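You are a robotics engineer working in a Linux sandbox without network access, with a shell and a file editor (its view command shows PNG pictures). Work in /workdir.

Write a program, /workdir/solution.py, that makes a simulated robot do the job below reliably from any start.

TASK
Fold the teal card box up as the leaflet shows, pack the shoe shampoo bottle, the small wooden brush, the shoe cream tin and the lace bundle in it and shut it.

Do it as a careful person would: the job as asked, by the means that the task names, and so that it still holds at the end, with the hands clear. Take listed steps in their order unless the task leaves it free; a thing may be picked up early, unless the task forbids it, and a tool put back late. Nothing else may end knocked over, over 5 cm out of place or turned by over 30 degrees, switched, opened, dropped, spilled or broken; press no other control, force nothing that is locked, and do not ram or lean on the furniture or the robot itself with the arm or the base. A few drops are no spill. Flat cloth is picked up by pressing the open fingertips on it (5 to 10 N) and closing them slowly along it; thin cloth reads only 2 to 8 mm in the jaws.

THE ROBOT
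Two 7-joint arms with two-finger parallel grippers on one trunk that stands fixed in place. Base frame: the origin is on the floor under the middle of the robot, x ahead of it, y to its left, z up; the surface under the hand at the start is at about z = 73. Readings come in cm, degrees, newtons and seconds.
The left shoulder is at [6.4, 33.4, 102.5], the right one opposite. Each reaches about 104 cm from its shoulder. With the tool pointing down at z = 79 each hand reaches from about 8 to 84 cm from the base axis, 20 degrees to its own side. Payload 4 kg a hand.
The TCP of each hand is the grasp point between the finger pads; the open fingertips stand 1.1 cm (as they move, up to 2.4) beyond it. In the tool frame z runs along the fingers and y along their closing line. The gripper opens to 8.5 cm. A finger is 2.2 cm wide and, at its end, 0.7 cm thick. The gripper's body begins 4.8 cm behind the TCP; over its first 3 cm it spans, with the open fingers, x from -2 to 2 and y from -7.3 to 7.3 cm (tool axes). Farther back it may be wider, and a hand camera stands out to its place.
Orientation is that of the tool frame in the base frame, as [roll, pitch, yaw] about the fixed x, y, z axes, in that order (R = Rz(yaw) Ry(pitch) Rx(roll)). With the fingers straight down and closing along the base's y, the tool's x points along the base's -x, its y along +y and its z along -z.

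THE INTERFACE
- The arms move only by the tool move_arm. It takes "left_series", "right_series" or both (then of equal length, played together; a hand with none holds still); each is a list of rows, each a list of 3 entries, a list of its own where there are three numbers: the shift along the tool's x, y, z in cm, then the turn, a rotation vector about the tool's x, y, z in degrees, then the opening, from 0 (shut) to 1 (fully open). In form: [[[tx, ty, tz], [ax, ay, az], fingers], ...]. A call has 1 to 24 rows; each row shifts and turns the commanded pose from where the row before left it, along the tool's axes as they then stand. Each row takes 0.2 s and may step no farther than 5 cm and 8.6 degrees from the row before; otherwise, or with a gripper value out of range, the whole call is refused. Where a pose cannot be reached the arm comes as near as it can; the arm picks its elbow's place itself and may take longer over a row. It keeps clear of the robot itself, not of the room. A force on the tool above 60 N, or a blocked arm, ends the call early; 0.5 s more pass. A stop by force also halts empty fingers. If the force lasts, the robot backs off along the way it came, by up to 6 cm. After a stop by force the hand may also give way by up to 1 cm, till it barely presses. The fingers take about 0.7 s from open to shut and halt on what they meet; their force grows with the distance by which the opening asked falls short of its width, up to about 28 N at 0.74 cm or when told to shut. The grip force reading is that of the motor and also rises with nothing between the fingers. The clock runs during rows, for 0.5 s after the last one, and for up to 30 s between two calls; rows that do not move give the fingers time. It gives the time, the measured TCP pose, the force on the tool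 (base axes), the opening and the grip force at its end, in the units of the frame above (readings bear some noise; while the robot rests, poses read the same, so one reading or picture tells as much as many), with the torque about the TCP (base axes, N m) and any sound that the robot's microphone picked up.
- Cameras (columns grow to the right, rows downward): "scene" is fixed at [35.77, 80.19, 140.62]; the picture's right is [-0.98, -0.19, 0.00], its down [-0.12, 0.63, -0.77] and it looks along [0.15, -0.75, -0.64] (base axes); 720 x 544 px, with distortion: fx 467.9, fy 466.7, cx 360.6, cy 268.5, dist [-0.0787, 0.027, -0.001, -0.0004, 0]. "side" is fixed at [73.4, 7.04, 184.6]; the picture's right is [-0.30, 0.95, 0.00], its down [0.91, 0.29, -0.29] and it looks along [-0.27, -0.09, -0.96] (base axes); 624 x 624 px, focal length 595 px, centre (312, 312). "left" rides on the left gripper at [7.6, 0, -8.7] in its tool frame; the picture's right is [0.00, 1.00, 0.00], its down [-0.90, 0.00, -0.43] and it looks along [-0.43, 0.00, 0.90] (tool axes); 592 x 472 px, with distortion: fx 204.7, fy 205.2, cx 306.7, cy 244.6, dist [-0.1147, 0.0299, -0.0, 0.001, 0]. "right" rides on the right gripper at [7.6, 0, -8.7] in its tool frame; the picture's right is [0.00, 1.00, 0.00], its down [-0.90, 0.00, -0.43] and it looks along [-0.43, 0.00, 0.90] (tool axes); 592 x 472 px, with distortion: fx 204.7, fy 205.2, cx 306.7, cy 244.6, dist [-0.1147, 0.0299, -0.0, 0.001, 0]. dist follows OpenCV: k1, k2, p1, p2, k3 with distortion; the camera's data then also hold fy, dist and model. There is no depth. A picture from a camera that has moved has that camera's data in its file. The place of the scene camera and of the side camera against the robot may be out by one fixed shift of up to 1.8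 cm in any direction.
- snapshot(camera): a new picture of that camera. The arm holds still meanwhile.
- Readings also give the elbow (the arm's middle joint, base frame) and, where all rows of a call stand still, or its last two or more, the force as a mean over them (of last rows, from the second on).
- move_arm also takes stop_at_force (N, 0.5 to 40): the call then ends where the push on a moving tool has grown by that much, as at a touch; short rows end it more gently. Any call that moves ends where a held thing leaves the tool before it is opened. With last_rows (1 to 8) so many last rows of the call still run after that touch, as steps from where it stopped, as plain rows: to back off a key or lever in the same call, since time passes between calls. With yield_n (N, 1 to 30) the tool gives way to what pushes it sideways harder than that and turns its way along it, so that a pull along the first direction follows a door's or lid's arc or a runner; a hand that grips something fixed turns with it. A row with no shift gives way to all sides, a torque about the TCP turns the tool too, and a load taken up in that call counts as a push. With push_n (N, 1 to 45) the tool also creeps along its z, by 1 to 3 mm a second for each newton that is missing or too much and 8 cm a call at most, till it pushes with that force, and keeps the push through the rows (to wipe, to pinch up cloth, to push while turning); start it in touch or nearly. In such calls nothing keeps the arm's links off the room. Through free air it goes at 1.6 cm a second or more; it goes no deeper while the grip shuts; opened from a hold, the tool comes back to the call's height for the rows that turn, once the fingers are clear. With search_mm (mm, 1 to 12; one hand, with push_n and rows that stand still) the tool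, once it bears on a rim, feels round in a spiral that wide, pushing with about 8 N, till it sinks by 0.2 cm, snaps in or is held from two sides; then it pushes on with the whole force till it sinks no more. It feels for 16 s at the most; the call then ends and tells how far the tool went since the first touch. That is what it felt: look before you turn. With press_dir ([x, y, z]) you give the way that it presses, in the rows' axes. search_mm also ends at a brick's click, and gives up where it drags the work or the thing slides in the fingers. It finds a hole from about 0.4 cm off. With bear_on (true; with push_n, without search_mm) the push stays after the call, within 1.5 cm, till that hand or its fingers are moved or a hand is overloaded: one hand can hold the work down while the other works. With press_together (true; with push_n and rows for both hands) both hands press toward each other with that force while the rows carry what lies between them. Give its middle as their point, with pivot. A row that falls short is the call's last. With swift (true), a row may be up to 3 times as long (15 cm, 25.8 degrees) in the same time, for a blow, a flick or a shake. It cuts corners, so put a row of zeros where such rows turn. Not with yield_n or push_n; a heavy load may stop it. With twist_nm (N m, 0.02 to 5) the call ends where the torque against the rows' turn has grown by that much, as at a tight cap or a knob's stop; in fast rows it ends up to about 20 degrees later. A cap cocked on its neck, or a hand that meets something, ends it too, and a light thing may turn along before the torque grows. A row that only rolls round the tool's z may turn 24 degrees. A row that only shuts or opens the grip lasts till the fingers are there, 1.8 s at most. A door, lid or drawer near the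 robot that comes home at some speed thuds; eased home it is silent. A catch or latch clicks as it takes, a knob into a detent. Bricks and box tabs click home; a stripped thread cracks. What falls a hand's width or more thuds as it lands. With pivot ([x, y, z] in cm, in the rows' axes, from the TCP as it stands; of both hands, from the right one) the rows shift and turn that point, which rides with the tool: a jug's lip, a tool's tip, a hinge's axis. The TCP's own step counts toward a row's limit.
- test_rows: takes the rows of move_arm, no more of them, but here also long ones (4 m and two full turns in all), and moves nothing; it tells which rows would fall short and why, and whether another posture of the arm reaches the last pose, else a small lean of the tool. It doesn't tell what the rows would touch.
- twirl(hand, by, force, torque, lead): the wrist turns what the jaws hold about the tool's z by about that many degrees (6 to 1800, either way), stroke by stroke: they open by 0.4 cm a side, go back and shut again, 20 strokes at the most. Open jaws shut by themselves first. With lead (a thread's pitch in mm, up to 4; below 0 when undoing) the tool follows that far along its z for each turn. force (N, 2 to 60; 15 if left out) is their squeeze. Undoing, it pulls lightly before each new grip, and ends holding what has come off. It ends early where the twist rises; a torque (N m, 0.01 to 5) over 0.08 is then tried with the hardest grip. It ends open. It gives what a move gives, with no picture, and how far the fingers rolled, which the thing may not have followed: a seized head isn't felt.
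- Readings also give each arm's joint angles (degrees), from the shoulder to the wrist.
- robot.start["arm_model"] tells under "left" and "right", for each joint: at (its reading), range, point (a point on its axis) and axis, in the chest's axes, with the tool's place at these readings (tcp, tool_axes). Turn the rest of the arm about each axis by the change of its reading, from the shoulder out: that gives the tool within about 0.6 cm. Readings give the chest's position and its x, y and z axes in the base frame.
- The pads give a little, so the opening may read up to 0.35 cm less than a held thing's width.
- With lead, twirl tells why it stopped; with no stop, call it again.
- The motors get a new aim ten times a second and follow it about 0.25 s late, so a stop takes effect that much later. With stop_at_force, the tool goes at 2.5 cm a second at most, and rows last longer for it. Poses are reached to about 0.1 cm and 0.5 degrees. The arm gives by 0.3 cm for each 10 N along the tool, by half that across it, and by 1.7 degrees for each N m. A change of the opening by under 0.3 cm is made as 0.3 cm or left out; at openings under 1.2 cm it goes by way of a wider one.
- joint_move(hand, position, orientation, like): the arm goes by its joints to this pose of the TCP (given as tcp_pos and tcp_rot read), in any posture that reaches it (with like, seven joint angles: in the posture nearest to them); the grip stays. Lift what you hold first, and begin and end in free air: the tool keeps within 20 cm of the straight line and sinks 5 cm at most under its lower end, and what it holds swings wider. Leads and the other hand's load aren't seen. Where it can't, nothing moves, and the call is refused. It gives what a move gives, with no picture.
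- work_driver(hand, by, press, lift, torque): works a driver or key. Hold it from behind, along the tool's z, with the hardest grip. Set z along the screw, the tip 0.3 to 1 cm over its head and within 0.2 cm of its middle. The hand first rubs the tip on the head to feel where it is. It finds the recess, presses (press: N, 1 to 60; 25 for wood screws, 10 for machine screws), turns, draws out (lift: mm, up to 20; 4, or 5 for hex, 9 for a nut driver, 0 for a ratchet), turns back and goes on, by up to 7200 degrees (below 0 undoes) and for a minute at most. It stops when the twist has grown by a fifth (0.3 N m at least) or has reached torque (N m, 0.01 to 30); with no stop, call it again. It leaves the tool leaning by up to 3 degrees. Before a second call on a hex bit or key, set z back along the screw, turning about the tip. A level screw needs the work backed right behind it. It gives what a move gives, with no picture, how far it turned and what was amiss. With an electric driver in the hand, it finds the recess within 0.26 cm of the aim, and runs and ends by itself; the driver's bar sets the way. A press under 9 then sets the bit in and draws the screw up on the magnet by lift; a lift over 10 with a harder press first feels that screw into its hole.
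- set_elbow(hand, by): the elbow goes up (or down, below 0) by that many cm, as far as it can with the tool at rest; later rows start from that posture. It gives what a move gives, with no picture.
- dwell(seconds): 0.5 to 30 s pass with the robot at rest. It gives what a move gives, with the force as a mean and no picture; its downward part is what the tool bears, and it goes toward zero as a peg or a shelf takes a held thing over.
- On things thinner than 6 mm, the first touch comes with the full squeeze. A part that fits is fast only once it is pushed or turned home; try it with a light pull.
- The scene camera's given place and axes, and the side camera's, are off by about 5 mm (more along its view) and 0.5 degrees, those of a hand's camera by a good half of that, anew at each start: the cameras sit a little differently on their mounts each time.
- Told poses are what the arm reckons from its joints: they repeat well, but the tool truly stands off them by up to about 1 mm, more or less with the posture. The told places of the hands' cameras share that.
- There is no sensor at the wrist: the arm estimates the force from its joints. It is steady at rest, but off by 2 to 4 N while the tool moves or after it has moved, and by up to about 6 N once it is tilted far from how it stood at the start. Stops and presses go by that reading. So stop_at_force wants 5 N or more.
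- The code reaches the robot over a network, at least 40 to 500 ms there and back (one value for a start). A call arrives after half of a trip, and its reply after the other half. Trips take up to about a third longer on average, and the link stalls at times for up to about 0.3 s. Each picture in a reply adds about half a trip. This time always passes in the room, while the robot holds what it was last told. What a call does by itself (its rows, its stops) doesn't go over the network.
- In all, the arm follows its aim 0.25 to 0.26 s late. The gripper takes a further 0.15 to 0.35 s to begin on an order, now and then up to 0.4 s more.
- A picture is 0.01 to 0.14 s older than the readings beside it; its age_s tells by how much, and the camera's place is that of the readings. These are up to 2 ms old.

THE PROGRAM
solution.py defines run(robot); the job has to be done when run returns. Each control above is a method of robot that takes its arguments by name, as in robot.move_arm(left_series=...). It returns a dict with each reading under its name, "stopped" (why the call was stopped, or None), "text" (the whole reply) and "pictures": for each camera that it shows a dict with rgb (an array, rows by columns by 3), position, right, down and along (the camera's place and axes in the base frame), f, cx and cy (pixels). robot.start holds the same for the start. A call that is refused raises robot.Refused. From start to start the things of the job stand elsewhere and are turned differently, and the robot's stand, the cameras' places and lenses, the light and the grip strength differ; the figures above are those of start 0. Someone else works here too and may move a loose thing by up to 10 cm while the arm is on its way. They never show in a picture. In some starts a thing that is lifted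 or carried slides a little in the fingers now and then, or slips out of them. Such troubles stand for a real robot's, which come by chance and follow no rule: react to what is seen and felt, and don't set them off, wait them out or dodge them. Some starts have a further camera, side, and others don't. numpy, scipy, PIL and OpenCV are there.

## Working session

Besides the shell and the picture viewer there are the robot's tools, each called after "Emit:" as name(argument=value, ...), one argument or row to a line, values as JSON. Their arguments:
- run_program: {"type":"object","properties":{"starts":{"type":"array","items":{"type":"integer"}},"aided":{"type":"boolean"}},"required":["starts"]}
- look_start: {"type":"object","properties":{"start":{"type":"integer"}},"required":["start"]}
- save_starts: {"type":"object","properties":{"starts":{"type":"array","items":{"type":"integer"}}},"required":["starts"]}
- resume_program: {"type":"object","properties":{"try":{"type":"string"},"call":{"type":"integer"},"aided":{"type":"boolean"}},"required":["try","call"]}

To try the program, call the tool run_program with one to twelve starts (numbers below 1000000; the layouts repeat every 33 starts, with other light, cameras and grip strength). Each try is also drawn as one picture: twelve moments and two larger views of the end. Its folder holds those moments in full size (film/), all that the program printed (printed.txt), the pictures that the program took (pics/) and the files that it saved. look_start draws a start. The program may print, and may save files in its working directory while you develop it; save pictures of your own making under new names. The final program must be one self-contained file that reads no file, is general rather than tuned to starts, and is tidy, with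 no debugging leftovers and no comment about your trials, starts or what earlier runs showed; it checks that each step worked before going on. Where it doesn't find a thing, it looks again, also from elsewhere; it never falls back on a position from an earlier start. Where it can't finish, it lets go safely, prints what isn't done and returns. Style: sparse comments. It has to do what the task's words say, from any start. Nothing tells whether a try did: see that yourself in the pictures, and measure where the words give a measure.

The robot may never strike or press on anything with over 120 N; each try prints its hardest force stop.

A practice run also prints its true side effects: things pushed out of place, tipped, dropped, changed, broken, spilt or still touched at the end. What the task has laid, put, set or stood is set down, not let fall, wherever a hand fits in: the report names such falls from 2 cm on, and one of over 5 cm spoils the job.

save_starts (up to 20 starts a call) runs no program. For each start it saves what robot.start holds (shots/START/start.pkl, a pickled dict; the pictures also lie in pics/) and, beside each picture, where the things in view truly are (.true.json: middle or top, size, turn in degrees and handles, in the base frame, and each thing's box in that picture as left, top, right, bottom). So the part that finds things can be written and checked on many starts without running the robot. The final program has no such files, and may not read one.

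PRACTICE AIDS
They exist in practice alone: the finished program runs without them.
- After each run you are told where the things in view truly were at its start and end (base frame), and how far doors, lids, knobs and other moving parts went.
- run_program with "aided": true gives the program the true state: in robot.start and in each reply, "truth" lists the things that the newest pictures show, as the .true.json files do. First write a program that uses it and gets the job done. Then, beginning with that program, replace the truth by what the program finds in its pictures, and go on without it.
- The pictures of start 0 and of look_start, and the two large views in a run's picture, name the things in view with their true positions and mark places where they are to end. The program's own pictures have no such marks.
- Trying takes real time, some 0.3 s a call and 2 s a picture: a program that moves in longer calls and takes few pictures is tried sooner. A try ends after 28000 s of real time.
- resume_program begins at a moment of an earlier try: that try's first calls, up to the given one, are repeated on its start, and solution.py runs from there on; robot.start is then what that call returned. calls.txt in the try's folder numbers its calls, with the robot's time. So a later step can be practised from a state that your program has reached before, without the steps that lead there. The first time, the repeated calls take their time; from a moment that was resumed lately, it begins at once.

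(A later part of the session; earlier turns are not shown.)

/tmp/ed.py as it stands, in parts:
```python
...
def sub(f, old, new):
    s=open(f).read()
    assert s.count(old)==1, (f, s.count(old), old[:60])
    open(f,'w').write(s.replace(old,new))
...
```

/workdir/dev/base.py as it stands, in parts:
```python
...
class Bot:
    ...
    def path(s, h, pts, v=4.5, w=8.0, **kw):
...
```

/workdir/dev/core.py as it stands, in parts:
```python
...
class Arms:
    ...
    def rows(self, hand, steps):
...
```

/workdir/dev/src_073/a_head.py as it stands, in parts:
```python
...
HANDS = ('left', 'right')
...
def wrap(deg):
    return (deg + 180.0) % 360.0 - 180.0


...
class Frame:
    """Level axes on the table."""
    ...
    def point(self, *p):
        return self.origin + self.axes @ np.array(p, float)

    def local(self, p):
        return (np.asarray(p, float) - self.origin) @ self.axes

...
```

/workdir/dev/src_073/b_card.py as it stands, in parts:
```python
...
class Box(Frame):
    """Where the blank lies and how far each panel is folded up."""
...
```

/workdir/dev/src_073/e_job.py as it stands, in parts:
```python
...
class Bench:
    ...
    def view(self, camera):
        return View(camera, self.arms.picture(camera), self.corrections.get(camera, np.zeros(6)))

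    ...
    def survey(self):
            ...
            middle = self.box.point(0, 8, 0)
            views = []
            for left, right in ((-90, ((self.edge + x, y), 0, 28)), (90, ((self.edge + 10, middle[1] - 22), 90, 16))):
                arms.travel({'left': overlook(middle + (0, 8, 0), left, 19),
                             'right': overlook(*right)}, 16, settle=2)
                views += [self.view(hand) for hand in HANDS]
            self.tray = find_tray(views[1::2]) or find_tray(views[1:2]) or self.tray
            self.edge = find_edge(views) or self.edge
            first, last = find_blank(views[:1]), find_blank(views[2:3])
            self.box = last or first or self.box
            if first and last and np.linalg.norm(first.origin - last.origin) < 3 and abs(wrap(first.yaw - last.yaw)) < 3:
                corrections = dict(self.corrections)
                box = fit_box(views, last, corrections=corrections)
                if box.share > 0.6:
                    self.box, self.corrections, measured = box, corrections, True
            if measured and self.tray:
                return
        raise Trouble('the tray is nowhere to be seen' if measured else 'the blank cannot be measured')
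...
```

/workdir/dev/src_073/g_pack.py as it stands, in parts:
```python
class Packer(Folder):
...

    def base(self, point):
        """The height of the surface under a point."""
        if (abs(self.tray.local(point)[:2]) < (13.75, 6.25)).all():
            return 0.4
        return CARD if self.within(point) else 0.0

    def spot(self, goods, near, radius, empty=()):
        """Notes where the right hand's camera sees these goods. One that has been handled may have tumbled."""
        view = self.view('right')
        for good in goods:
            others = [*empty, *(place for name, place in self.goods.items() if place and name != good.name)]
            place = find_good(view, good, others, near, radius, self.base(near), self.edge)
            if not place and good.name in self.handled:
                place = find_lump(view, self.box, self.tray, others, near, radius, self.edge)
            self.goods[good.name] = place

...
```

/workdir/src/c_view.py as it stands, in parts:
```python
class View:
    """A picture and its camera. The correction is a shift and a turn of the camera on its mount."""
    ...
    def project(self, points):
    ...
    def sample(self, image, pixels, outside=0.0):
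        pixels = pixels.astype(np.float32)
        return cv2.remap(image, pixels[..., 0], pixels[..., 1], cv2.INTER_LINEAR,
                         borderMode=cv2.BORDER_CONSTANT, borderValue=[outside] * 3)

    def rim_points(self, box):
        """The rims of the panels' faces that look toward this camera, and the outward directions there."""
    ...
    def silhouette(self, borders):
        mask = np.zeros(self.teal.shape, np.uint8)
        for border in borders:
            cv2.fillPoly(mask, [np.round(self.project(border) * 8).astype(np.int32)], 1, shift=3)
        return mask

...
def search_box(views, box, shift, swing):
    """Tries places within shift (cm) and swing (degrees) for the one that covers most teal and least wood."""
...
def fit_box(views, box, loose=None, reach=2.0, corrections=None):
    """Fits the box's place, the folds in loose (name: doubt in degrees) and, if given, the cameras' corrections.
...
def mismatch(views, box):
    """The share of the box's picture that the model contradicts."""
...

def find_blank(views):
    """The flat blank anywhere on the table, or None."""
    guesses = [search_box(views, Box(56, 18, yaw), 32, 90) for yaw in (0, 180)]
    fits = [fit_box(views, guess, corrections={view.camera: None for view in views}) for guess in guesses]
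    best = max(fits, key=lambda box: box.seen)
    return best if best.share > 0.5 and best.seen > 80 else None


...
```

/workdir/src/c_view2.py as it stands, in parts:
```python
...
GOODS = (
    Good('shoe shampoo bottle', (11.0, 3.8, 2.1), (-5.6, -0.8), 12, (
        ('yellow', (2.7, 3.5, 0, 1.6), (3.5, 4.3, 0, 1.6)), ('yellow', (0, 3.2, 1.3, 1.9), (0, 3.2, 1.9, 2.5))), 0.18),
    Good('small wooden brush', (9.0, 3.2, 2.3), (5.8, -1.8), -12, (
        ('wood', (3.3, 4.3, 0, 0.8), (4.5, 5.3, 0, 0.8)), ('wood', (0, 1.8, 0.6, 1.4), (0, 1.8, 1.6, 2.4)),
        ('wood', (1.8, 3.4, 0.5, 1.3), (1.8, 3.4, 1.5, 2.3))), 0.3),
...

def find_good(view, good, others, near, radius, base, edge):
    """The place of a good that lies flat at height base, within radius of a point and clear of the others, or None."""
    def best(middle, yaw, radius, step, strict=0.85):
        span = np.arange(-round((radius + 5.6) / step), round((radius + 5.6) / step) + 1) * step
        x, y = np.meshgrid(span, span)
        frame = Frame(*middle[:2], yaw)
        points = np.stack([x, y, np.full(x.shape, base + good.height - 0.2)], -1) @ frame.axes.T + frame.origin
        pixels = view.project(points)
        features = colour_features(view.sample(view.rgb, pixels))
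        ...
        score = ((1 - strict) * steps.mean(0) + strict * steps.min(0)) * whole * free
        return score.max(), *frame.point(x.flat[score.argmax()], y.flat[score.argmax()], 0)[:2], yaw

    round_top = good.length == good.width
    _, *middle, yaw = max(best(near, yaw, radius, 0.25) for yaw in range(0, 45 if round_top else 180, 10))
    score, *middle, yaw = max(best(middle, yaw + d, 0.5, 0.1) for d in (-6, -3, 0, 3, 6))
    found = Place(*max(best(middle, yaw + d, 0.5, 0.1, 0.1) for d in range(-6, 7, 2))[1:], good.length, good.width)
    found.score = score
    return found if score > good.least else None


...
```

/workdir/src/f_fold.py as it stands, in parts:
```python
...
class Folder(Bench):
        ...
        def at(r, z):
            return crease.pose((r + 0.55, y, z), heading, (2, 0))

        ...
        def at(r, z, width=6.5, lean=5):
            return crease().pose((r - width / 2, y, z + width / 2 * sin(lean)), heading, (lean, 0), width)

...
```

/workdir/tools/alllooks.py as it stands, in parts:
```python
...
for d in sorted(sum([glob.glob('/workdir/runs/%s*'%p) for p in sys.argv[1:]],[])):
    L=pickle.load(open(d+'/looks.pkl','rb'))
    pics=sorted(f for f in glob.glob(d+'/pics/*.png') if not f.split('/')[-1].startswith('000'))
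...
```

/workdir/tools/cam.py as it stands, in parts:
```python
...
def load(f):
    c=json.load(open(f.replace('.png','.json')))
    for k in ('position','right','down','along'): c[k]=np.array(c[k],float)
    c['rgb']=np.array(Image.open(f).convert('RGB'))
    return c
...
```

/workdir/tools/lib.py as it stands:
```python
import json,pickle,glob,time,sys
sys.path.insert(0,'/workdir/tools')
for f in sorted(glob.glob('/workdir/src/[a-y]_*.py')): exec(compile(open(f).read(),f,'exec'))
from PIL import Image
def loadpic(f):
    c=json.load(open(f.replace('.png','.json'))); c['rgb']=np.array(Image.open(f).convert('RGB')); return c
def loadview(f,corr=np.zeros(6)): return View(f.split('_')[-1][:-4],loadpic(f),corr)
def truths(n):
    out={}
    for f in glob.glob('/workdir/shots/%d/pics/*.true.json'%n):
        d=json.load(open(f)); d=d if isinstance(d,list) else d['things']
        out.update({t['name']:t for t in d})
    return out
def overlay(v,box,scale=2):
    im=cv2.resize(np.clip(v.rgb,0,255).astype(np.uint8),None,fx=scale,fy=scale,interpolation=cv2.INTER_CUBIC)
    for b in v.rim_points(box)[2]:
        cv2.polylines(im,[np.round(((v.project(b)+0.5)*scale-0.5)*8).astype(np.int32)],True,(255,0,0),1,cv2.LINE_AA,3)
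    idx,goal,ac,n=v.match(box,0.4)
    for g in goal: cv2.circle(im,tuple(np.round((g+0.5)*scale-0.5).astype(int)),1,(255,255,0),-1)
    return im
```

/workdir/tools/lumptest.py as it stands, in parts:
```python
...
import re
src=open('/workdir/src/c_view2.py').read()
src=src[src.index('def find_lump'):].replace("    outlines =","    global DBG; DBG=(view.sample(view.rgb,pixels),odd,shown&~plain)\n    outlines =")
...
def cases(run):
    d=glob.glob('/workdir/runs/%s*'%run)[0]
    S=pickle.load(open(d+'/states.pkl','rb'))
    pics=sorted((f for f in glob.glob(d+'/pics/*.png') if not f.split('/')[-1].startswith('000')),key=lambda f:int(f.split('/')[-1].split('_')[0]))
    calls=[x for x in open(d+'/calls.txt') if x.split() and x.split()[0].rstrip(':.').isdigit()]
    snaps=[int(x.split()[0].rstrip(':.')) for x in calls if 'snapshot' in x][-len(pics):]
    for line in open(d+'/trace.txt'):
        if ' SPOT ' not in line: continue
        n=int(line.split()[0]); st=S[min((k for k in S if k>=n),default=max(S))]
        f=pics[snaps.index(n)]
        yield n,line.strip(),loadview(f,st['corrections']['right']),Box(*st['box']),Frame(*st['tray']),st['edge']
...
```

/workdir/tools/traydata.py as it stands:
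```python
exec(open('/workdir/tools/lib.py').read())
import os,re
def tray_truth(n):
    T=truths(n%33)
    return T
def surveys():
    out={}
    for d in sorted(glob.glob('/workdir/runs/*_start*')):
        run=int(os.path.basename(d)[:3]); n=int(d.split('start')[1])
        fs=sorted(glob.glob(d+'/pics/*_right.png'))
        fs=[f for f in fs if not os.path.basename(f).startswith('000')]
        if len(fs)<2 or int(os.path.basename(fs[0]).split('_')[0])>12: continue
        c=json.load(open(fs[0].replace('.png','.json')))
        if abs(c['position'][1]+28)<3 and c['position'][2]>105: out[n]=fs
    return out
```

```bash
cd /workdir; python3 - <<'E'
import sys; sys.path.insert(0,'tools')
from ed import *
sub('src/c_view.py','''def find_blank(views):
    """The flat blank anywhere on the table, or None."""
    guesses = [search_box(views, Box(56, 18, yaw), 32, 90) for yaw in (0, 180)]
    fits = [fit_box(views, guess, corrections={view.camera: None for view in views}) for guess in guesses]
    best = max(fits, key=lambda box: box.seen)
''','''def find_blank(views, *guesses):
    """The flat blank anywhere on the table, or None."""
    guesses += tuple(search_box(views, Box(56, 18, yaw), 32, 15) for yaw in range(0, 360, 30))
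    fits = [fit_box(views, guess, corrections={view.camera: None for view in views}) for guess in guesses]
    best = max(fits, key=lambda box: box.seen)
''')
sub('src/e_job.py','''            first, last = find_blank(views[:1]), find_blank(views[2:3])
''','''            first, last = find_blank(views[:1], self.box), find_blank(views[2:3], self.box)
''')
E
cat > tools/blanktest.py <<'E'
exec(open('/workdir/tools/traydata.py').read())
S=surveys(); rows=[]; part=int(sys.argv[1])
for n,fs in sorted(S.items())[part::2]:
    d=os.path.dirname(fs[0]); T=truths(n%33)['teal card box']
    L=sorted(glob.glob(d+'/*_left.png')); k=[i for i,f in enumerate(L) if f>fs[0]][0]
    for f in L[k-1:k+1]:
        t=time.process_time(); b=find_blank([loadview(f)]); t=time.process_time()-t
        if not b: print(n,f[-12:],'NONE'); continue
        e=(*(b.origin[:2]-T['centre'][:2]),wrap(b.yaw-T['yaw']),b.seen,b.share,t); rows.append(e)
        if max(map(abs,e[:3]))>1.5 or b.seen<100 or b.share<0.75: print(n,f[-12:],np.round(e,2))
r=np.array(rows); print(len(r),abs(r).max(0).round(2),abs(r).min(0).round(2))
E
(OMP_NUM_THREADS=1 python3 tools/blanktest.py 0 > /tmp/b0 2>&1 & OMP_NUM_THREADS=1 python3 tools/blanktest.py 1 > /tmp/b1 2>&1; wait); cat /tmp/b0 /tmp/b1
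```

```text
20 004_left.png [-6.00e-02  5.00e-02 -4.10e-01  9.76e+01  8.20e-01  1.26e+00]
27 004_left.png [ 2.00e-02 -2.70e-01  4.40e-01  9.28e+01  7.90e-01  1.22e+00]
60 004_left.png [4.00e-02 1.60e-01 1.60e-01 9.76e+01 8.40e-01 1.28e+00]
216 004_left.png [ 4.00e-02 -7.00e-02 -1.20e-01  9.60e+01  8.20e-01  1.41e+00]
228 004_left.png [ 3.00e-02  1.00e-02 -4.10e-01  9.76e+01  8.40e-01  1.37e+00]
230 004_left.png [-0.12 -0.43 -0.26 93.6   0.81  1.31]
350 004_left.png [ 3.90e-01 -2.30e-01  7.00e-02  9.68e+01  8.20e-01  1.43e+00]
350 009_left.png [-1.90e-01  6.00e-02 -1.40e-01  1.20e+02  7.30e-01  1.36e+00]
362 004_left.png [-8.00e-02  7.00e-02  4.00e-02  9.60e+01  8.10e-01  1.36e+00]
60 [  0.63   0.45   0.7  158.4    1.     1.43] [1.00e-02 0.00e+00 0.00e+00 9.28e+01 7.30e-01 1.21e+00]
30 004_left.png [-9.00e-02 -1.30e-01 -7.30e-01  9.84e+01  8.60e-01  1.27e+00]
53 004_left.png [-0.23  0.12  0.15 97.6   0.84  1.25]
82 004_left.png [ 8.00e-02 -2.10e-01  8.00e-02  9.68e+01  8.20e-01  1.26e+00]
346 004_left.png [-8.00e-02  2.60e-01  2.60e-01  9.68e+01  8.20e-01  1.29e+00]
357 004_left.png [ 1.50e-01 -1.30e-01  2.00e-02  9.52e+01  8.00e-01  1.33e+00]
58 [  0.56   0.46   0.87 155.2    1.     1.35] [1.00e-02 2.00e-02 1.00e-02 9.52e+01 7.60e-01 1.22e+00]
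```

```bash
cd /workdir; cat > tools/seetest.py <<'E'
exec(open('/workdir/tools/lib.py').read())
DATA={}
for f in sorted(glob.glob('/workdir/runs/*/see.pkl')):
    n=int(f.split('start')[1].split('/')[0]); out,c,T,o,yaw,edge,bo,by=pickle.load(open(f,'rb'))
    DATA[n]=[View('right',p,c) for p in out],T,Frame(*o[:2],yaw),edge
    b=truths(n%33)['teal card box']
    if len(sys.argv)>1: print(n,'edge %.1f'%edge,'box err',(bo[:2]-b['centre'][:2]).round(1),round(wrap(by-b['yaw']),1),'tray err',(o[:2]-T['cream goods tray']['centre'][:2]).round(1))
for k,g in enumerate(GOODS):
    R={0:[],1:[]}; F=[]; least=g.least; g.least=-9
    for n,(vs,T,tray,edge) in DATA.items():
        t=T[g.name]; fr=Frame(*t['centre'][:2],t['yaw'])
        if k==0: fr=fr.at(-1,0,0)
        for i,v in enumerate((vs[0],vs[k+1])):
            f=find_good(v,g,[],tray.origin if i==0 else fr.origin,24 if i==0 else 13,0.4,edge); R[i].append((*fr.local(f.origin)[:2],wrap(2*(f.yaw-fr.yaw))/2*(k<3),f.score))
        v=vs[0]; keep=v.rgb.copy()
        m=np.zeros(v.teal.shape,np.uint8); cv2.fillPoly(m,[v.project(np.array([fr.point(a*(g.length/2+.5),b*(g.width/2+.9),1.6) for a,b in ((1,1),(1,-1),(-1,-1),(-1,1))])).astype(np.int32)],1)
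        v.rgb[m>0]=v.sample(v.rgb,v.project(tray.point(0,5.3,.4)[None,None]))[0,0]
        F.append(find_good(v,g,[],tray.origin,24,0.4,edge).score); v.rgb=keep
    for i in R:
        a=np.array(R[i]); print(g.name,least,i,'maxabs',abs(a[:,:3]).max(0).round(2),'scores',a[:,3].round(2))
    print('  false',np.round(F,2))
E
python3 tools/seetest.py v
```

```text
331 edge 44.2 box err [-0.1 -0.1] 0.0 tray err [-0.3  0.2]
333 edge 29.8 box err [-0.1 -0.1] 0.3 tray err [0.4 0.2]
337 edge 39.6 box err [ 0.1 -0. ] -0.6 tray err [-0.3  0. ]
342 edge 39.7 box err [0.1 0.1] -0.1 tray err [0.5 0.1]
346 edge 39.5 box err [0.  0.1] 0.3 tray err [0.1 0. ]
350 edge 43.6 box err [ 0.2 -0. ] -0.3 tray err [0.5 0.3]
352 edge 34.3 box err [-0. -0.] 0.3 tray err [ 0.3 -0.2]
357 edge 44.8 box err [0.1 0. ] 0.2 tray err [ 0.5 -0.2]
359 edge 39.4 box err [0.1 0. ] 0.3 tray err [ 0.2 -0.2]
361 edge 39.3 box err [0.1 0. ] 0.2 tray err [0.1 0.1]
362 edge 39.5 box err [-0.1  0. ] 0.1 tray err [-0.1 -0.2]
shoe shampoo bottle 0.18 0 maxabs [0.28 0.2  1.  ] scores [0.35 0.5  0.32 0.34 0.38 0.42 0.37 0.32 0.43 0.42 0.52]
shoe shampoo bottle 0.18 1 maxabs [0.25 0.15 1.  ] scores [0.56 0.63 0.55 0.63 0.64 0.56 0.54 0.52 0.58 0.71 0.72]
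  false [0.   0.   0.   0.01 0.   0.02 0.   0.   0.   0.   0.  ]
small wooden brush 0.3 0 maxabs [0.41 0.11 1.  ] scores [0.8  0.95 0.85 0.72 0.81 0.9  0.81 0.86 0.97 1.05 1.03]
small wooden brush 0.3 1 maxabs [0.26 0.19 2.  ] scores [0.87 0.85 0.93 0.82 0.95 0.81 0.87 0.93 0.85 1.05 1.09]
  false [0.18 0.16 0.14 0.15 0.19 0.16 0.14 0.17 0.2  0.12 0.11]
lace bundle 0.19 0 maxabs [0.33 0.19 3.  ] scores [0.32 0.43 0.4  0.3  0.25 0.37 0.38 0.33 0.32 0.53 0.38]
lace bundle 0.19 1 maxabs [0.26 0.14 2.  ] scores [0.26 0.45 0.33 0.25 0.32 0.32 0.35 0.43 0.32 0.54 0.52]
  false [0.13 0.12 0.09 0.1  0.12 0.14 0.08 0.09 0.12 0.12 0.1 ]
shoe cream tin 0.12 0 maxabs [0.33 0.18 0.  ] scores [0.76 0.76 0.82 0.79 0.79 0.17 0.8  0.8  0.61 0.82 0.85]
shoe cream tin 0.12 1 maxabs [0.2  0.27 0.  ] scores [0.61 0.85 0.69 0.6  0.78 0.59 0.63 0.86 0.86 0.83 0.87]
  false [0.   0.   0.01 0.   0.   0.   0.   0.   0.01 0.   0.  ]
```

```bash
cd /workdir; python3 - <<'E'
import sys; sys.path.insert(0,'tools')
from ed import *
sub('src/c_view2.py','def find_good(view, good, others, near, radius, base, edge):','def find_good(view, good, others, near, radius, base, edge, expected=False):')
sub('src/c_view2.py','return found if score > good.least else None','return found if score > good.least * (0.7 if expected else 1) else None')
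sub('src/g_pack.py','''    def base(self, point):
        """The height of the surface under a point."""
        if (abs(self.tray.local(point)[:2]) < (13.75, 6.25)).all():
            return 0.4
''','''    def on_tray(self, point):
        return (abs(self.tray.local(point)[:2]) < (13.75, 6.25)).all()

    def base(self, point):
        """The height of the surface under a point."""
        if self.on_tray(point):
            return 0.4
''')
sub('src/g_pack.py','''            place = find_good(view, good, others, near, radius, self.base(near), self.edge)
''','''            expected = self.on_tray(near) and good.name not in self.handled
            place = find_good(view, good, others, near, radius, self.base(near), self.edge, expected)
''')
E
P=runs/073_start224/pics; ls $P | grep png | head -40 | tr '\n' ' '; sed -n 1,90p runs/073_start224/calls.txt | awk '{printf "%s %s %s; ",$1,$2,$4}'
```

```text
000_left.png 000_right.png 000_scene.png 000_side.png 004_left.png 005_right.png 009_left.png 010_right.png 017_left.png 018_right.png 024_left.png 025_right.png 028_left.png 035_left.png 047_left.png 050_left.png 052_left.png 055_left.png 059_left.png 066_left.png 076_left.png 092_left.png 096_left.png 101_left.png 111_left.png 127_left.png 131_left.png 135_left.png 146_left.png 148_left.png 159_left.png 161_left.png 165_left.png 176_left.png 178_left.png 188_left.png 191_left.png 195_left.png 204_left.png 234_left.png 1 6.3 move_arm; 2 8.1 move_arm; 3 8.4 snapshot; 4 8.8 snapshot; 5 14.7 move_arm; 6 16.3 move_arm; 7 16.6 snapshot; 8 17.2 snapshot; 9 21.2 joint_move; 10 23.2 joint_move; 11 25.3 joint_move; 12 29.1 move_arm; 13 29.4 snapshot; 14 30.0 snapshot; 15 31.6 move_arm; 16 33.2 move_arm; 17 37.5 move_arm; 18 39.1 move_arm; 19 39.4 snapshot; 20 39.9 snapshot; 21 44.8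 move_arm; 22 45.1 snapshot; 23 46.9 move_arm; 24 48.8 move_arm; 25 50.4 move_arm; 26 51.8 move_arm; 27 53.1 move_arm; 28 53.4 snapshot; 29 55.4 move_arm; 30 57.1 move_arm; 31 58.2 move_arm; 32 60.0 move_arm; 33 61.6 move_arm; 34 63.3 move_arm; 35 67.2 move_arm; 36 69.9 move_arm; 37 70.2 snapshot; 38 72.4 move_arm; 39 72.7 snapshot; 40 76.7 move_arm; 41 77.2 snapshot; 42 79.8 move_arm; 43 80.1 snapshot; 44 82.6 joint_move; 45 86.7 move_arm; 46 87.0 snapshot; 47 88.9 move_arm; 48 90.7 move_arm; 49 92.4 move_arm; 50 93.6 move_arm; 51 94.8 move_arm; 52 95.1 snapshot; 53 97.0 move_arm; 54 98.2 move_arm; 55 100.5 move_arm; 56 102.6 move_arm; 57 105.8 move_arm; 58 107.2 move_arm; 59 109.1 move_arm; 60 109.5 snapshot; 61 111.1 move_arm; 62 112.5 move_arm; 63 116.3 move_arm; 64 118.3 move_arm; 65 119.7 move_arm; 66 123.2 move_arm; 67 125.0 move_arm; 68 126.0 move_arm; 69 131.9 dwell; 70 135.5 move_arm; 71 138.3 move_arm; 72 138.7 snapshot; 73 141.6 move_arm; 74 143.4 move_arm; 75 143.7 snapshot; 76 145.6 move_arm; 77 147.4 move_arm; 78 148.9 move_arm; 79 150.1 move_arm; 80 150.5 snapshot; 81 152.4 move_arm; 82 153.7 move_arm; 83 155.9 move_arm; 84 158.3 move_arm; 85 161.6 move_arm; 86 163.2 move_arm; 87 165.8 move_arm; 88 166.1 snapshot; 89 167.5 move_arm; 90 169.5 move_arm; 
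```

```bash
cd /workdir; cat > /tmp/t.py <<'E'
exec(open('/workdir/tools/lib.py').read())
P='/workdir/runs/073_start224/pics/'
vs=[loadview(P+f) for f in ('004_left.png','005_right.png','009_left.png','010_right.png')]
corr={h:np.zeros(6) for h in HANDS}
b=fit_box(vs,find_blank(vs[2:3]),corrections=corr); print(b.origin,b.yaw,corr)
box=Box(53.6,18.5,179.8); ims=[]
for f in ('024_left.png','028_left.png','035_left.png','047_left.png'):
    v=loadview(P+f,corr['left'])
    if f.startswith('047'): box.folds['side',1]=14.0
    loose={n:3.0 for n,a in box.folds.items() if a}
    for shift in (0,4,14):
        g=search_box([v],box,shift,2.5*shift) if shift else box
        r=fit_box([v],g,loose); print(f,shift,r.origin[:2].round(2),round(r.yaw,1),round(r.folds['side',1]),'seen %.0f wrong %.3f doubt %.2f'%(r.seen,mismatch([v],r),r.doubt))
        if not shift: first=r
    ims.append(overlay(v,first,1)); box=first
Image.fromarray(np.vstack([np.hstack(ims[:2]),np.hstack(ims[2:])])).save('/workdir/view/a.png')
E
python3 /tmp/t.py
```

```text
[62.14377514 16.47400505 73.        ] 172.73627607654763 {'left': array([ 0.16988125, -0.08238274, -0.19814365,  0.39549648,  0.0686555 ,
        0.14546208]), 'right': array([-0.13642044,  0.11948917, -0.11922047,  0.15966634,  0.21060055,
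        0.19591458])}
024_left.png 0 [53.7  18.36] 180.0 0 seen 52 wrong 0.003 doubt 0.02
024_left.png 4 [53.7  18.36] 180.0 0 seen 52 wrong 0.003 doubt 0.02
024_left.png 14 [53.7  18.36] 180.0 0 seen 52 wrong 0.003 doubt 0.02
028_left.png 0 [53.64 18.46] 180.2 0 seen 47 wrong 0.006 doubt 0.04
028_left.png 4 [53.64 18.46] 180.2 0 seen 46 wrong 0.006 doubt 0.04
028_left.png 14 [53.64 18.46] 180.2 0 seen 46 wrong 0.006 doubt 0.04
035_left.png 0 [53.71 18.59] 180.2 0 seen 26 wrong 0.006 doubt 0.05
035_left.png 4 [53.71 18.59] 180.2 0 seen 26 wrong 0.006 doubt 0.05
035_left.png 14 [53.72 18.6 ] 180.2 0 seen 26 wrong 0.006 doubt 0.05
047_left.png 0 [53.71 18.61] 179.7 2 seen 122 wrong 0.004 doubt 0.03
047_left.png 4 [53.71 18.61] 179.7 1 seen 122 wrong 0.004 doubt 0.03
047_left.png 14 [53.7  18.61] 179.7 1 seen 122 wrong 0.004 doubt 0.03
```

View /workdir/view/a.png

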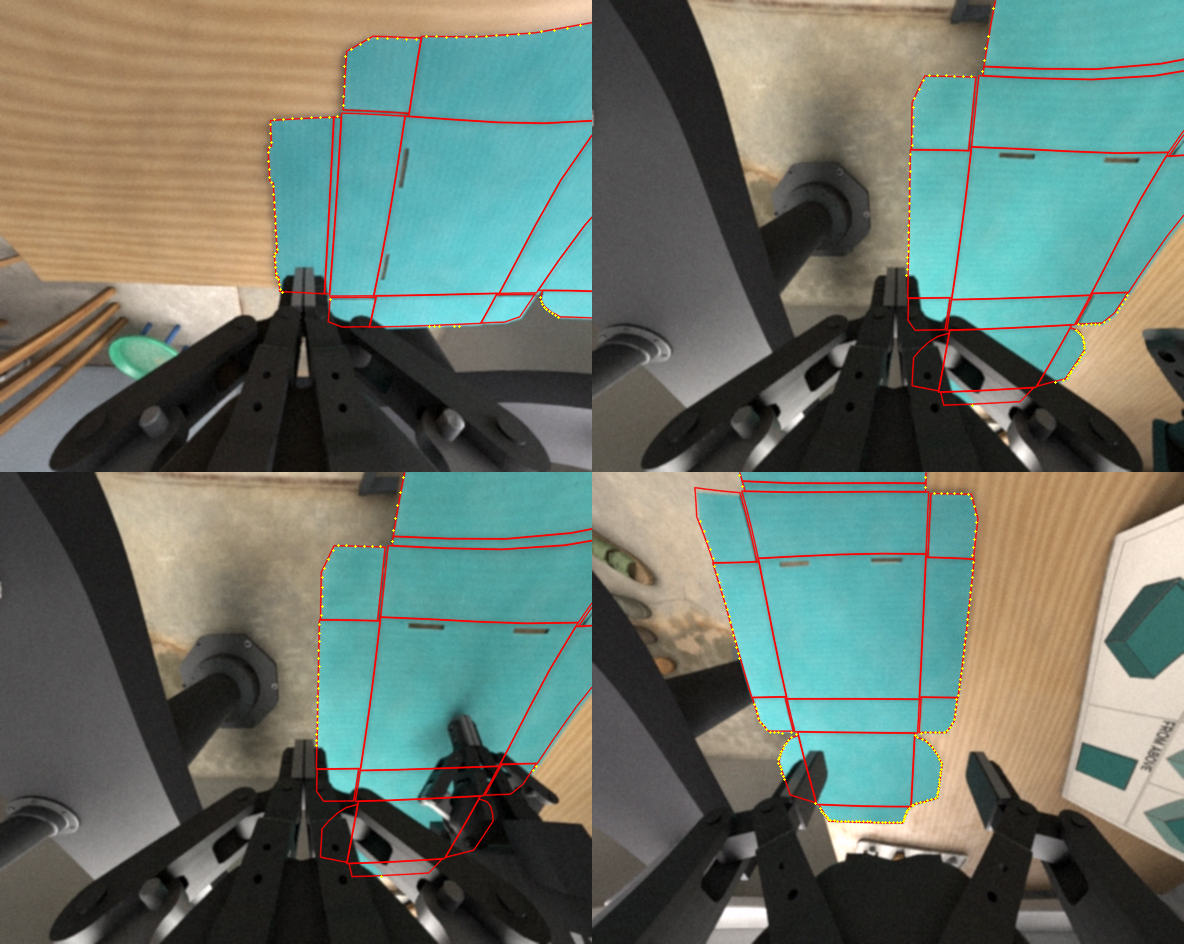

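```bash
cd /workdir; sed -n 60,140p dev/trace.py; ls runs/*/trace.txt | tail -40 | tr '\n' ' '; grep -h -m3 'seen' $(ls runs/*/trace.txt | tail -1)
```

```text
_plan0 = Arms.plan
def _plan(self, stages, height):
    r = _plan0(self, stages, height)
    if r[1] < 2.3 or len(stages) > 1: log('  plan %s gap %.1f' % ([''.join(h[0] for h in g) for g in stages], r[1]))
    return r
Arms.plan = _plan
LOOKS = []
def _look(self, *hands, **k):
    who = caller(); before = self.box; n0 = SPY.n; t0 = time.process_time()
    try:
        r = _look0(self, *hands, **k)
    except Trouble:
        log('LOOK FAILED %s %s' % (who, changes())); raise
    finally:
        LOOKS.append(dict(n=n0, hands=hands, k={a: b for a, b in k.items() if a != 'earlier'}, box=(*before.origin[:2], before.yaw, dict(before.folds)), cor=dict(self.corrections), latched=self.latched, truth=SPY.now))
        pickle.dump(LOOKS, open('looks.pkl', 'wb'))
    b = self.box; s = ''
    if 'teal card box' in SPY.now:
        s = 'err %.2f %.2f %.1f' % (*(b.origin[:2] - SPY.now['teal card box']['centre'][:2]), wrap(b.yaw - true_yaw()))
        s += ''.join(' %s%+.0f' % (AB[p], b.folds[p] - SPY.now[n]['now']) for p, n in TRUE.items() if n in SPY.now and abs(b.folds[p] - SPY.now[n]['now']) > 2.5)
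    log('LOOK %s %s seen %.0f sh %.2f wr %.3f db %.2f %s cpu%.1f' % (who, (hands or 'x')[0][0], b.seen, b.share, b.wrong, b.doubt, s, time.process_time() - t0))
    return r
def state(job):
    d = {k: v for k, v in vars(job).items() if k not in ('robot', 'arms', 'box', 'tray', 'goods')}
    d['goods'] = {k: v and (*v.origin[:2], v.yaw, v.length, v.width, v.tumbled) for k, v in job.goods.items()}
    d['box'] = job.box and (*job.box.origin[:2], job.box.yaw, job.box.folds); d['tray'] = job.tray and (*job.tray.origin[:2], job.tray.yaw)
    d['aim'] = {h: vars(p) for h, p in job.arms.aim.items()}
    return d
STATES = {}; FAILS = []; MAXFAIL = 4
class Enough(Exception): pass
def _att(self, what, action, done, *a, **k):
    def act(count):
        STATES[SPY.n] = pickle.loads(pickle.dumps(state(self))); pickle.dump(STATES, open('states.pkl', 'wb'))
        log('== %s %d j3 %s' % (what, count, [round(self.arms.read[h + '_joint angles'][2]) for h in HANDS]))
        if count and 'straight' not in what:
            FAILS.append(what)
            if len(FAILS) > MAXFAIL: raise Enough(what)
        return action(count)
    return _att0(self, what, act, done, *a, **k)
Arms.move, Bench.look, Bench.attempt = _move, _look, _att
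def spied(robot, cls):
    global SPY
    SPY = Spy(robot); job = SPY.job = cls(SPY)
    if RESUME:
        d = pickle.loads(base64.b64decode(RESUME))
        job.arms.aim = {h: Pose(**v) for h, v in d.pop('aim').items()}
        job.goods = {k: v and Place(*v) for k, v in d.pop('goods', {}).items()}
        job.box, job.tray = Box(*d.pop('box')), Frame(*d.pop('tray')); vars(job).update(d)
    return job
def finish(job):
    STATES[SPY.n] = state(job); pickle.dump(STATES, open('states.pkl', 'wb')); print('end', SPY.n, SPY.t, FAILS)
_spot0 = Packer.spot
def _spot(self, goods, near, radius, *a):
    t0 = time.process_time(); _spot0(self, goods, near, radius, *a); s = ''
    for g in goods:
        f, t = self.goods[g.name], SPY.now.get(g.name); s += ' ' + g.name.split()[-1]
        if f: s += (' sc%.2f' % f.score if hasattr(f, 'score') else ' LUMP %.1fx%.1f' % (f.length, f.width)) + (' in(%.1f %.1f)' % tuple(self.box.local(f.origin)[:2]) if self.packed(g) else '')
        else: s += ' NONE'
        if t and f: s += ' err(%.1f %.1f %.0f)' % (*Frame(*t['centre'][:2], t['yaw']).local(f.origin)[:2], wrap(2 * (f.yaw - t['yaw'])) / 2)
        if t and (not f or t['tilt'] > 3): s += ' TRUE %s t%.0f' % (t['centre'], t['tilt'])
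    log('SPOT' + s + ' cpu%.1f' % (time.process_time() - t0))
Packer.spot = _spot
runs/047_start41/trace.txt runs/047_start46/trace.txt runs/047_start53/trace.txt runs/048_start37/trace.txt runs/048_start38/trace.txt runs/048_start39/trace.txt runs/048_start40/trace.txt runs/048_start41/trace.txt runs/048_start60/trace.txt runs/050_start38/trace.txt runs/050_start39/trace.txt runs/050_start41/trace.txt runs/050_start60/trace.txt runs/051_start66/trace.txt runs/051_start70/trace.txt runs/051_start76/trace.txt runs/051_start78/trace.txt runs/051_start87/trace.txt runs/051_start94/trace.txt runs/052_start153/trace.txt runs/052_start73/trace.txt runs/052_start75/trace.txt runs/052_start77/trace.txt runs/052_start80/trace.txt runs/052_start82/trace.txt runs/053_start73/trace.txt runs/054_start73/trace.txt runs/055_start73/trace.txt runs/056_start73/trace.txt runs/057_start73/trace.txt runs/058_start73/trace.txt runs/059_start73/trace.txt runs/060_start73/trace.txt runs/061_start73/trace.txt runs/062_start73/trace.txt runs/063_start73/trace.txt runs/069_start75/trace.txt runs/070_start78/trace.txt runs/071_start80/trace.txt runs/072_start153/trace.txt 152 297 LOOK roll_front:1196 l seen 67 sh 0.78 wr 0.001 db 0.05 err 0.02 -0.06 -0.3 cpu0.1
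157 303 LOOK stand:1073 l seen 72 sh 0.81 wr 0.000 db 0.05 err 0.00 -0.03 -0.2 cpu0.1
165 317 LOOK stand:1077 l seen 78 sh 0.76 wr 0.000 db 0.03 err -0.00 0.06 -0.2 IW+3 cpu0.1
```

```bash
cd /workdir; cat > tools/margins.py <<'E'
import glob,re,collections,sys,numpy as np
D=collections.defaultdict(list)
for f in sorted(glob.glob('/workdir/runs/*/trace.txt')):
    run=int(f.split('/')[-2][:3])
    if run<int(sys.argv[1]) or 53<=run<=63: continue
    step=''
    for l in open(f):
        m=re.search(r'== (.*) \d j3',l)
        if m: step=m.group(1)[:14]; k=0
        if 'LOOK FAILED' in l: print(f[-22:-10],step,l.strip()[:100])
        m=re.search(r'LOOK (\w+):\d+ \w seen (\d+) sh ([\d.]+) wr ([\d.]+) db ([\d.]+)',l)
        if m: k+=1; D[step,m.group(1),k].append([float(m.group(i)) for i in (2,4,5)])
for key,v in sorted(D.items()):
    v=np.array(v)
    if v[:,0].min()<42 or v[:,1].max()>0.03 or v[:,2].max()>0.13: print(key,len(v),'seen',np.sort(v[:,0])[:4],'wrong',np.sort(v[:,1])[-3:],'doubt',np.sort(v[:,2])[-3:])
E
python3 tools/margins.py 45
```

```text
/051_start66 raise the lid 268 572 LOOK FAILED raise_lid:1224
('fold a side up', 'stand', 2) 53 seen [32. 33. 33. 33.] wrong [0.006 0.007 0.008] doubt [0.06 0.06 0.07]
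('fold an ear in', 'fold_ear', 1) 92 seen [42. 43. 47. 58.] wrong [0.035 0.053 0.053] doubt [0.07 0.07 0.07]
('fold an ear in', 'fold_ear', 2) 92 seen [65. 70. 78. 79.] wrong [0.057 0.057 0.06 ] doubt [0.06 0.06 0.06]
('fold an ear in', 'fold_ear', 3) 46 seen [ 96. 101. 106. 110.] wrong [0.005 0.005 0.052] doubt [0.03 0.03 0.03]
('lay the blank ', 'stand', 3) 1 seen [39.] wrong [0.004] doubt [0.06]
('lay the blank ', 'stand', 4) 6 seen [37. 39. 41. 41.] wrong [0.004 0.004 0.004] doubt [0.06 0.06 0.06]
('move the box b', 'slide', 1) 24 seen [47. 48. 54. 55.] wrong [0.009 0.052 0.054] doubt [0.08 0.08 0.09]
```

```bash
cd /workdir; grep -E 'LOOK .* wr 0.0[3-9]' runs/04[5-9]*/trace.txt runs/05[0-2]*/trace.txt | cut -c1-150; cat > tools/relook.py <<'E'
exec(open('/workdir/tools/lib.py').read())
import os
def snaps(d):
    calls=[l.split() for l in open(d+'/calls.txt')]
    pics=sorted(f for f in glob.glob(d+'/pics/*.png') if not os.path.basename(f).startswith('000'))
    ns=[int(c[0]) for c in calls if c[-1]=='snapshot']
    return dict(zip(ns,pics))
def replay(d):
    S=snaps(d)
    for L in pickle.load(open(d+'/looks.pkl','rb')):
        if not L['hands']: continue
        fs=[S.get(L['n']+1+i) for i in range(len(L['hands']))]
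        if None in fs: continue
        box=Box(*L['box']); fixed=('front','top','inner') if L['latched'] else ()
        loose={n:3.0 for n,a in box.folds.items() if a and n not in fixed}
        loose.update({n:15.0 for n in [*(L['k'].get('unsure') or ()),*(L['k'].get('ranges') or ())]})
        yield L,fs,box,loose
def wrongmap(view,box):
    mask = view.silhouette(view.rim_points(box)[2]) > 0
    blob = np.isin(view.blobs, np.unique(view.blobs[mask & (view.blobs > 0)]))
    wood = cv2.connectedComponents((view.warm > 0.18).astype(np.uint8))[1]
    table = np.isin(wood, np.unique(wood[~mask & (wood > 0)]))
    im=overlay(view,box,1); im[blob&~mask]=(255,0,255); im[mask&table]=(0,0,255); return im
E
```

```text
runs/047_start35/trace.txt:136 243 LOOK fold_ear:1104 l seen 139 sh 0.70 wr 0.052 db 0.02 err -0.07 0.02 -0.0 cpu0.1
runs/047_start41/trace.txt:190 315 LOOK fold_ear:1090 l seen 80 sh 0.66 wr 0.035 db 0.07 err -0.19 0.09 -0.1 cpu0.1
runs/047_start41/trace.txt:194 319 LOOK fold_ear:1092 l seen 78 sh 0.65 wr 0.035 db 0.06 err -0.22 0.10 -0.1 cpu0.1
runs/047_start41/trace.txt:214 365 LOOK fold_ear:1104 l seen 98 sh 0.66 wr 0.060 db 0.03 err 0.05 0.11 0.2 cpu0.1
runs/048_start40/trace.txt:138 255 LOOK fold_ear:1109 l seen 103 sh 0.65 wr 0.057 db 0.03 err 0.09 0.02 -0.0 cpu0.1
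runs/048_start40/trace.txt:185 345 LOOK slide:888 l seen 65 sh 0.61 wr 0.052 db 0.08 err 0.01 -0.20 0.1 lbe-3 cpu0.1
runs/048_start41/trace.txt:113 198 LOOK fold_ear:1095 l seen 100 sh 0.76 wr 0.053 db 0.03 err 0.12 -0.03 0.3 cpu0.1
runs/048_start41/trace.txt:117 202 LOOK fold_ear:1097 l seen 102 sh 0.77 wr 0.052 db 0.03 err 0.13 -0.03 0.3 cpu0.1
runs/048_start41/trace.txt:137 250 LOOK fold_ear:1109 l seen 96 sh 0.62 wr 0.057 db 0.03 err -0.03 0.15 0.0 cpu0.1
runs/048_start41/trace.txt:182 337 LOOK slide:888 l seen 72 sh 0.62 wr 0.054 db 0.08 err -0.34 -0.14 -0.2 RS-3 cpu0.1
runs/050_start41/trace.txt:114 198 LOOK fold_ear:1102 l seen 102 sh 0.76 wr 0.053 db 0.03 err 0.07 0.03 0.4 cpu0.1
runs/050_start41/trace.txt:118 202 LOOK fold_ear:1104 l seen 100 sh 0.72 wr 0.052 db 0.03 err 0.09 0.04 0.4 cpu0.1
runs/050_start41/trace.txt:138 250 LOOK fold_ear:1116 l seen 94 sh 0.63 wr 0.053 db 0.03 err -0.06 0.10 0.1 cpu0.1
runs/052_start75/trace.txt:326 621 LOOK pack:1368 l seen 127 sh 0.82 wr 0.030 db 0.05  cpu0.1
```

```bash
cd /workdir; cat > /tmp/t.py <<'E'
exec(open('/workdir/tools/relook.py').read())
ims=[]
for d,ns in (('047_start35',[136]),('047_start41',[190,214]),('048_start40',[138,185]),('048_start41',[113]),('052_start75',[326]),('051_start66',[267,268])):
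    for L,fs,box,loose in replay('/workdir/runs/'+d):
        if L['n']+len(fs) in ns:
            vs=[loadview(f,L['cor'][h]) for f,h in zip(fs,L['hands'])]
            b=fit_box(vs,box,loose); print(d,L['n'],b.seen,mismatch(vs,b))
            ims+=[wrongmap(v,b) for v in vs]
ims+=[ims[0]*0]*(-len(ims)%3)
Image.fromarray(np.vstack([np.hstack(ims[i:i+3]) for i in range(0,len(ims),3)])).resize((1420,int(472*len(ims)/3*0.8))).save('/workdir/view/a.png')
E
python3 /tmp/t.py
```

```text
047_start35 135 140.0 0.0007119587495415417
047_start41 189 79.2 0.025258721860663608
047_start41 213 96.0 0.024415827884035977
048_start40 137 103.2 0.001973226898670314
048_start40 184 60.800000000000004 0.0024609887705993876
048_start41 112 100.80000000000001 0.03875661556555393
052_start75 325 127.2 0.02983219390926041
051_start66 266 224.0 0.0019191581580394398
```

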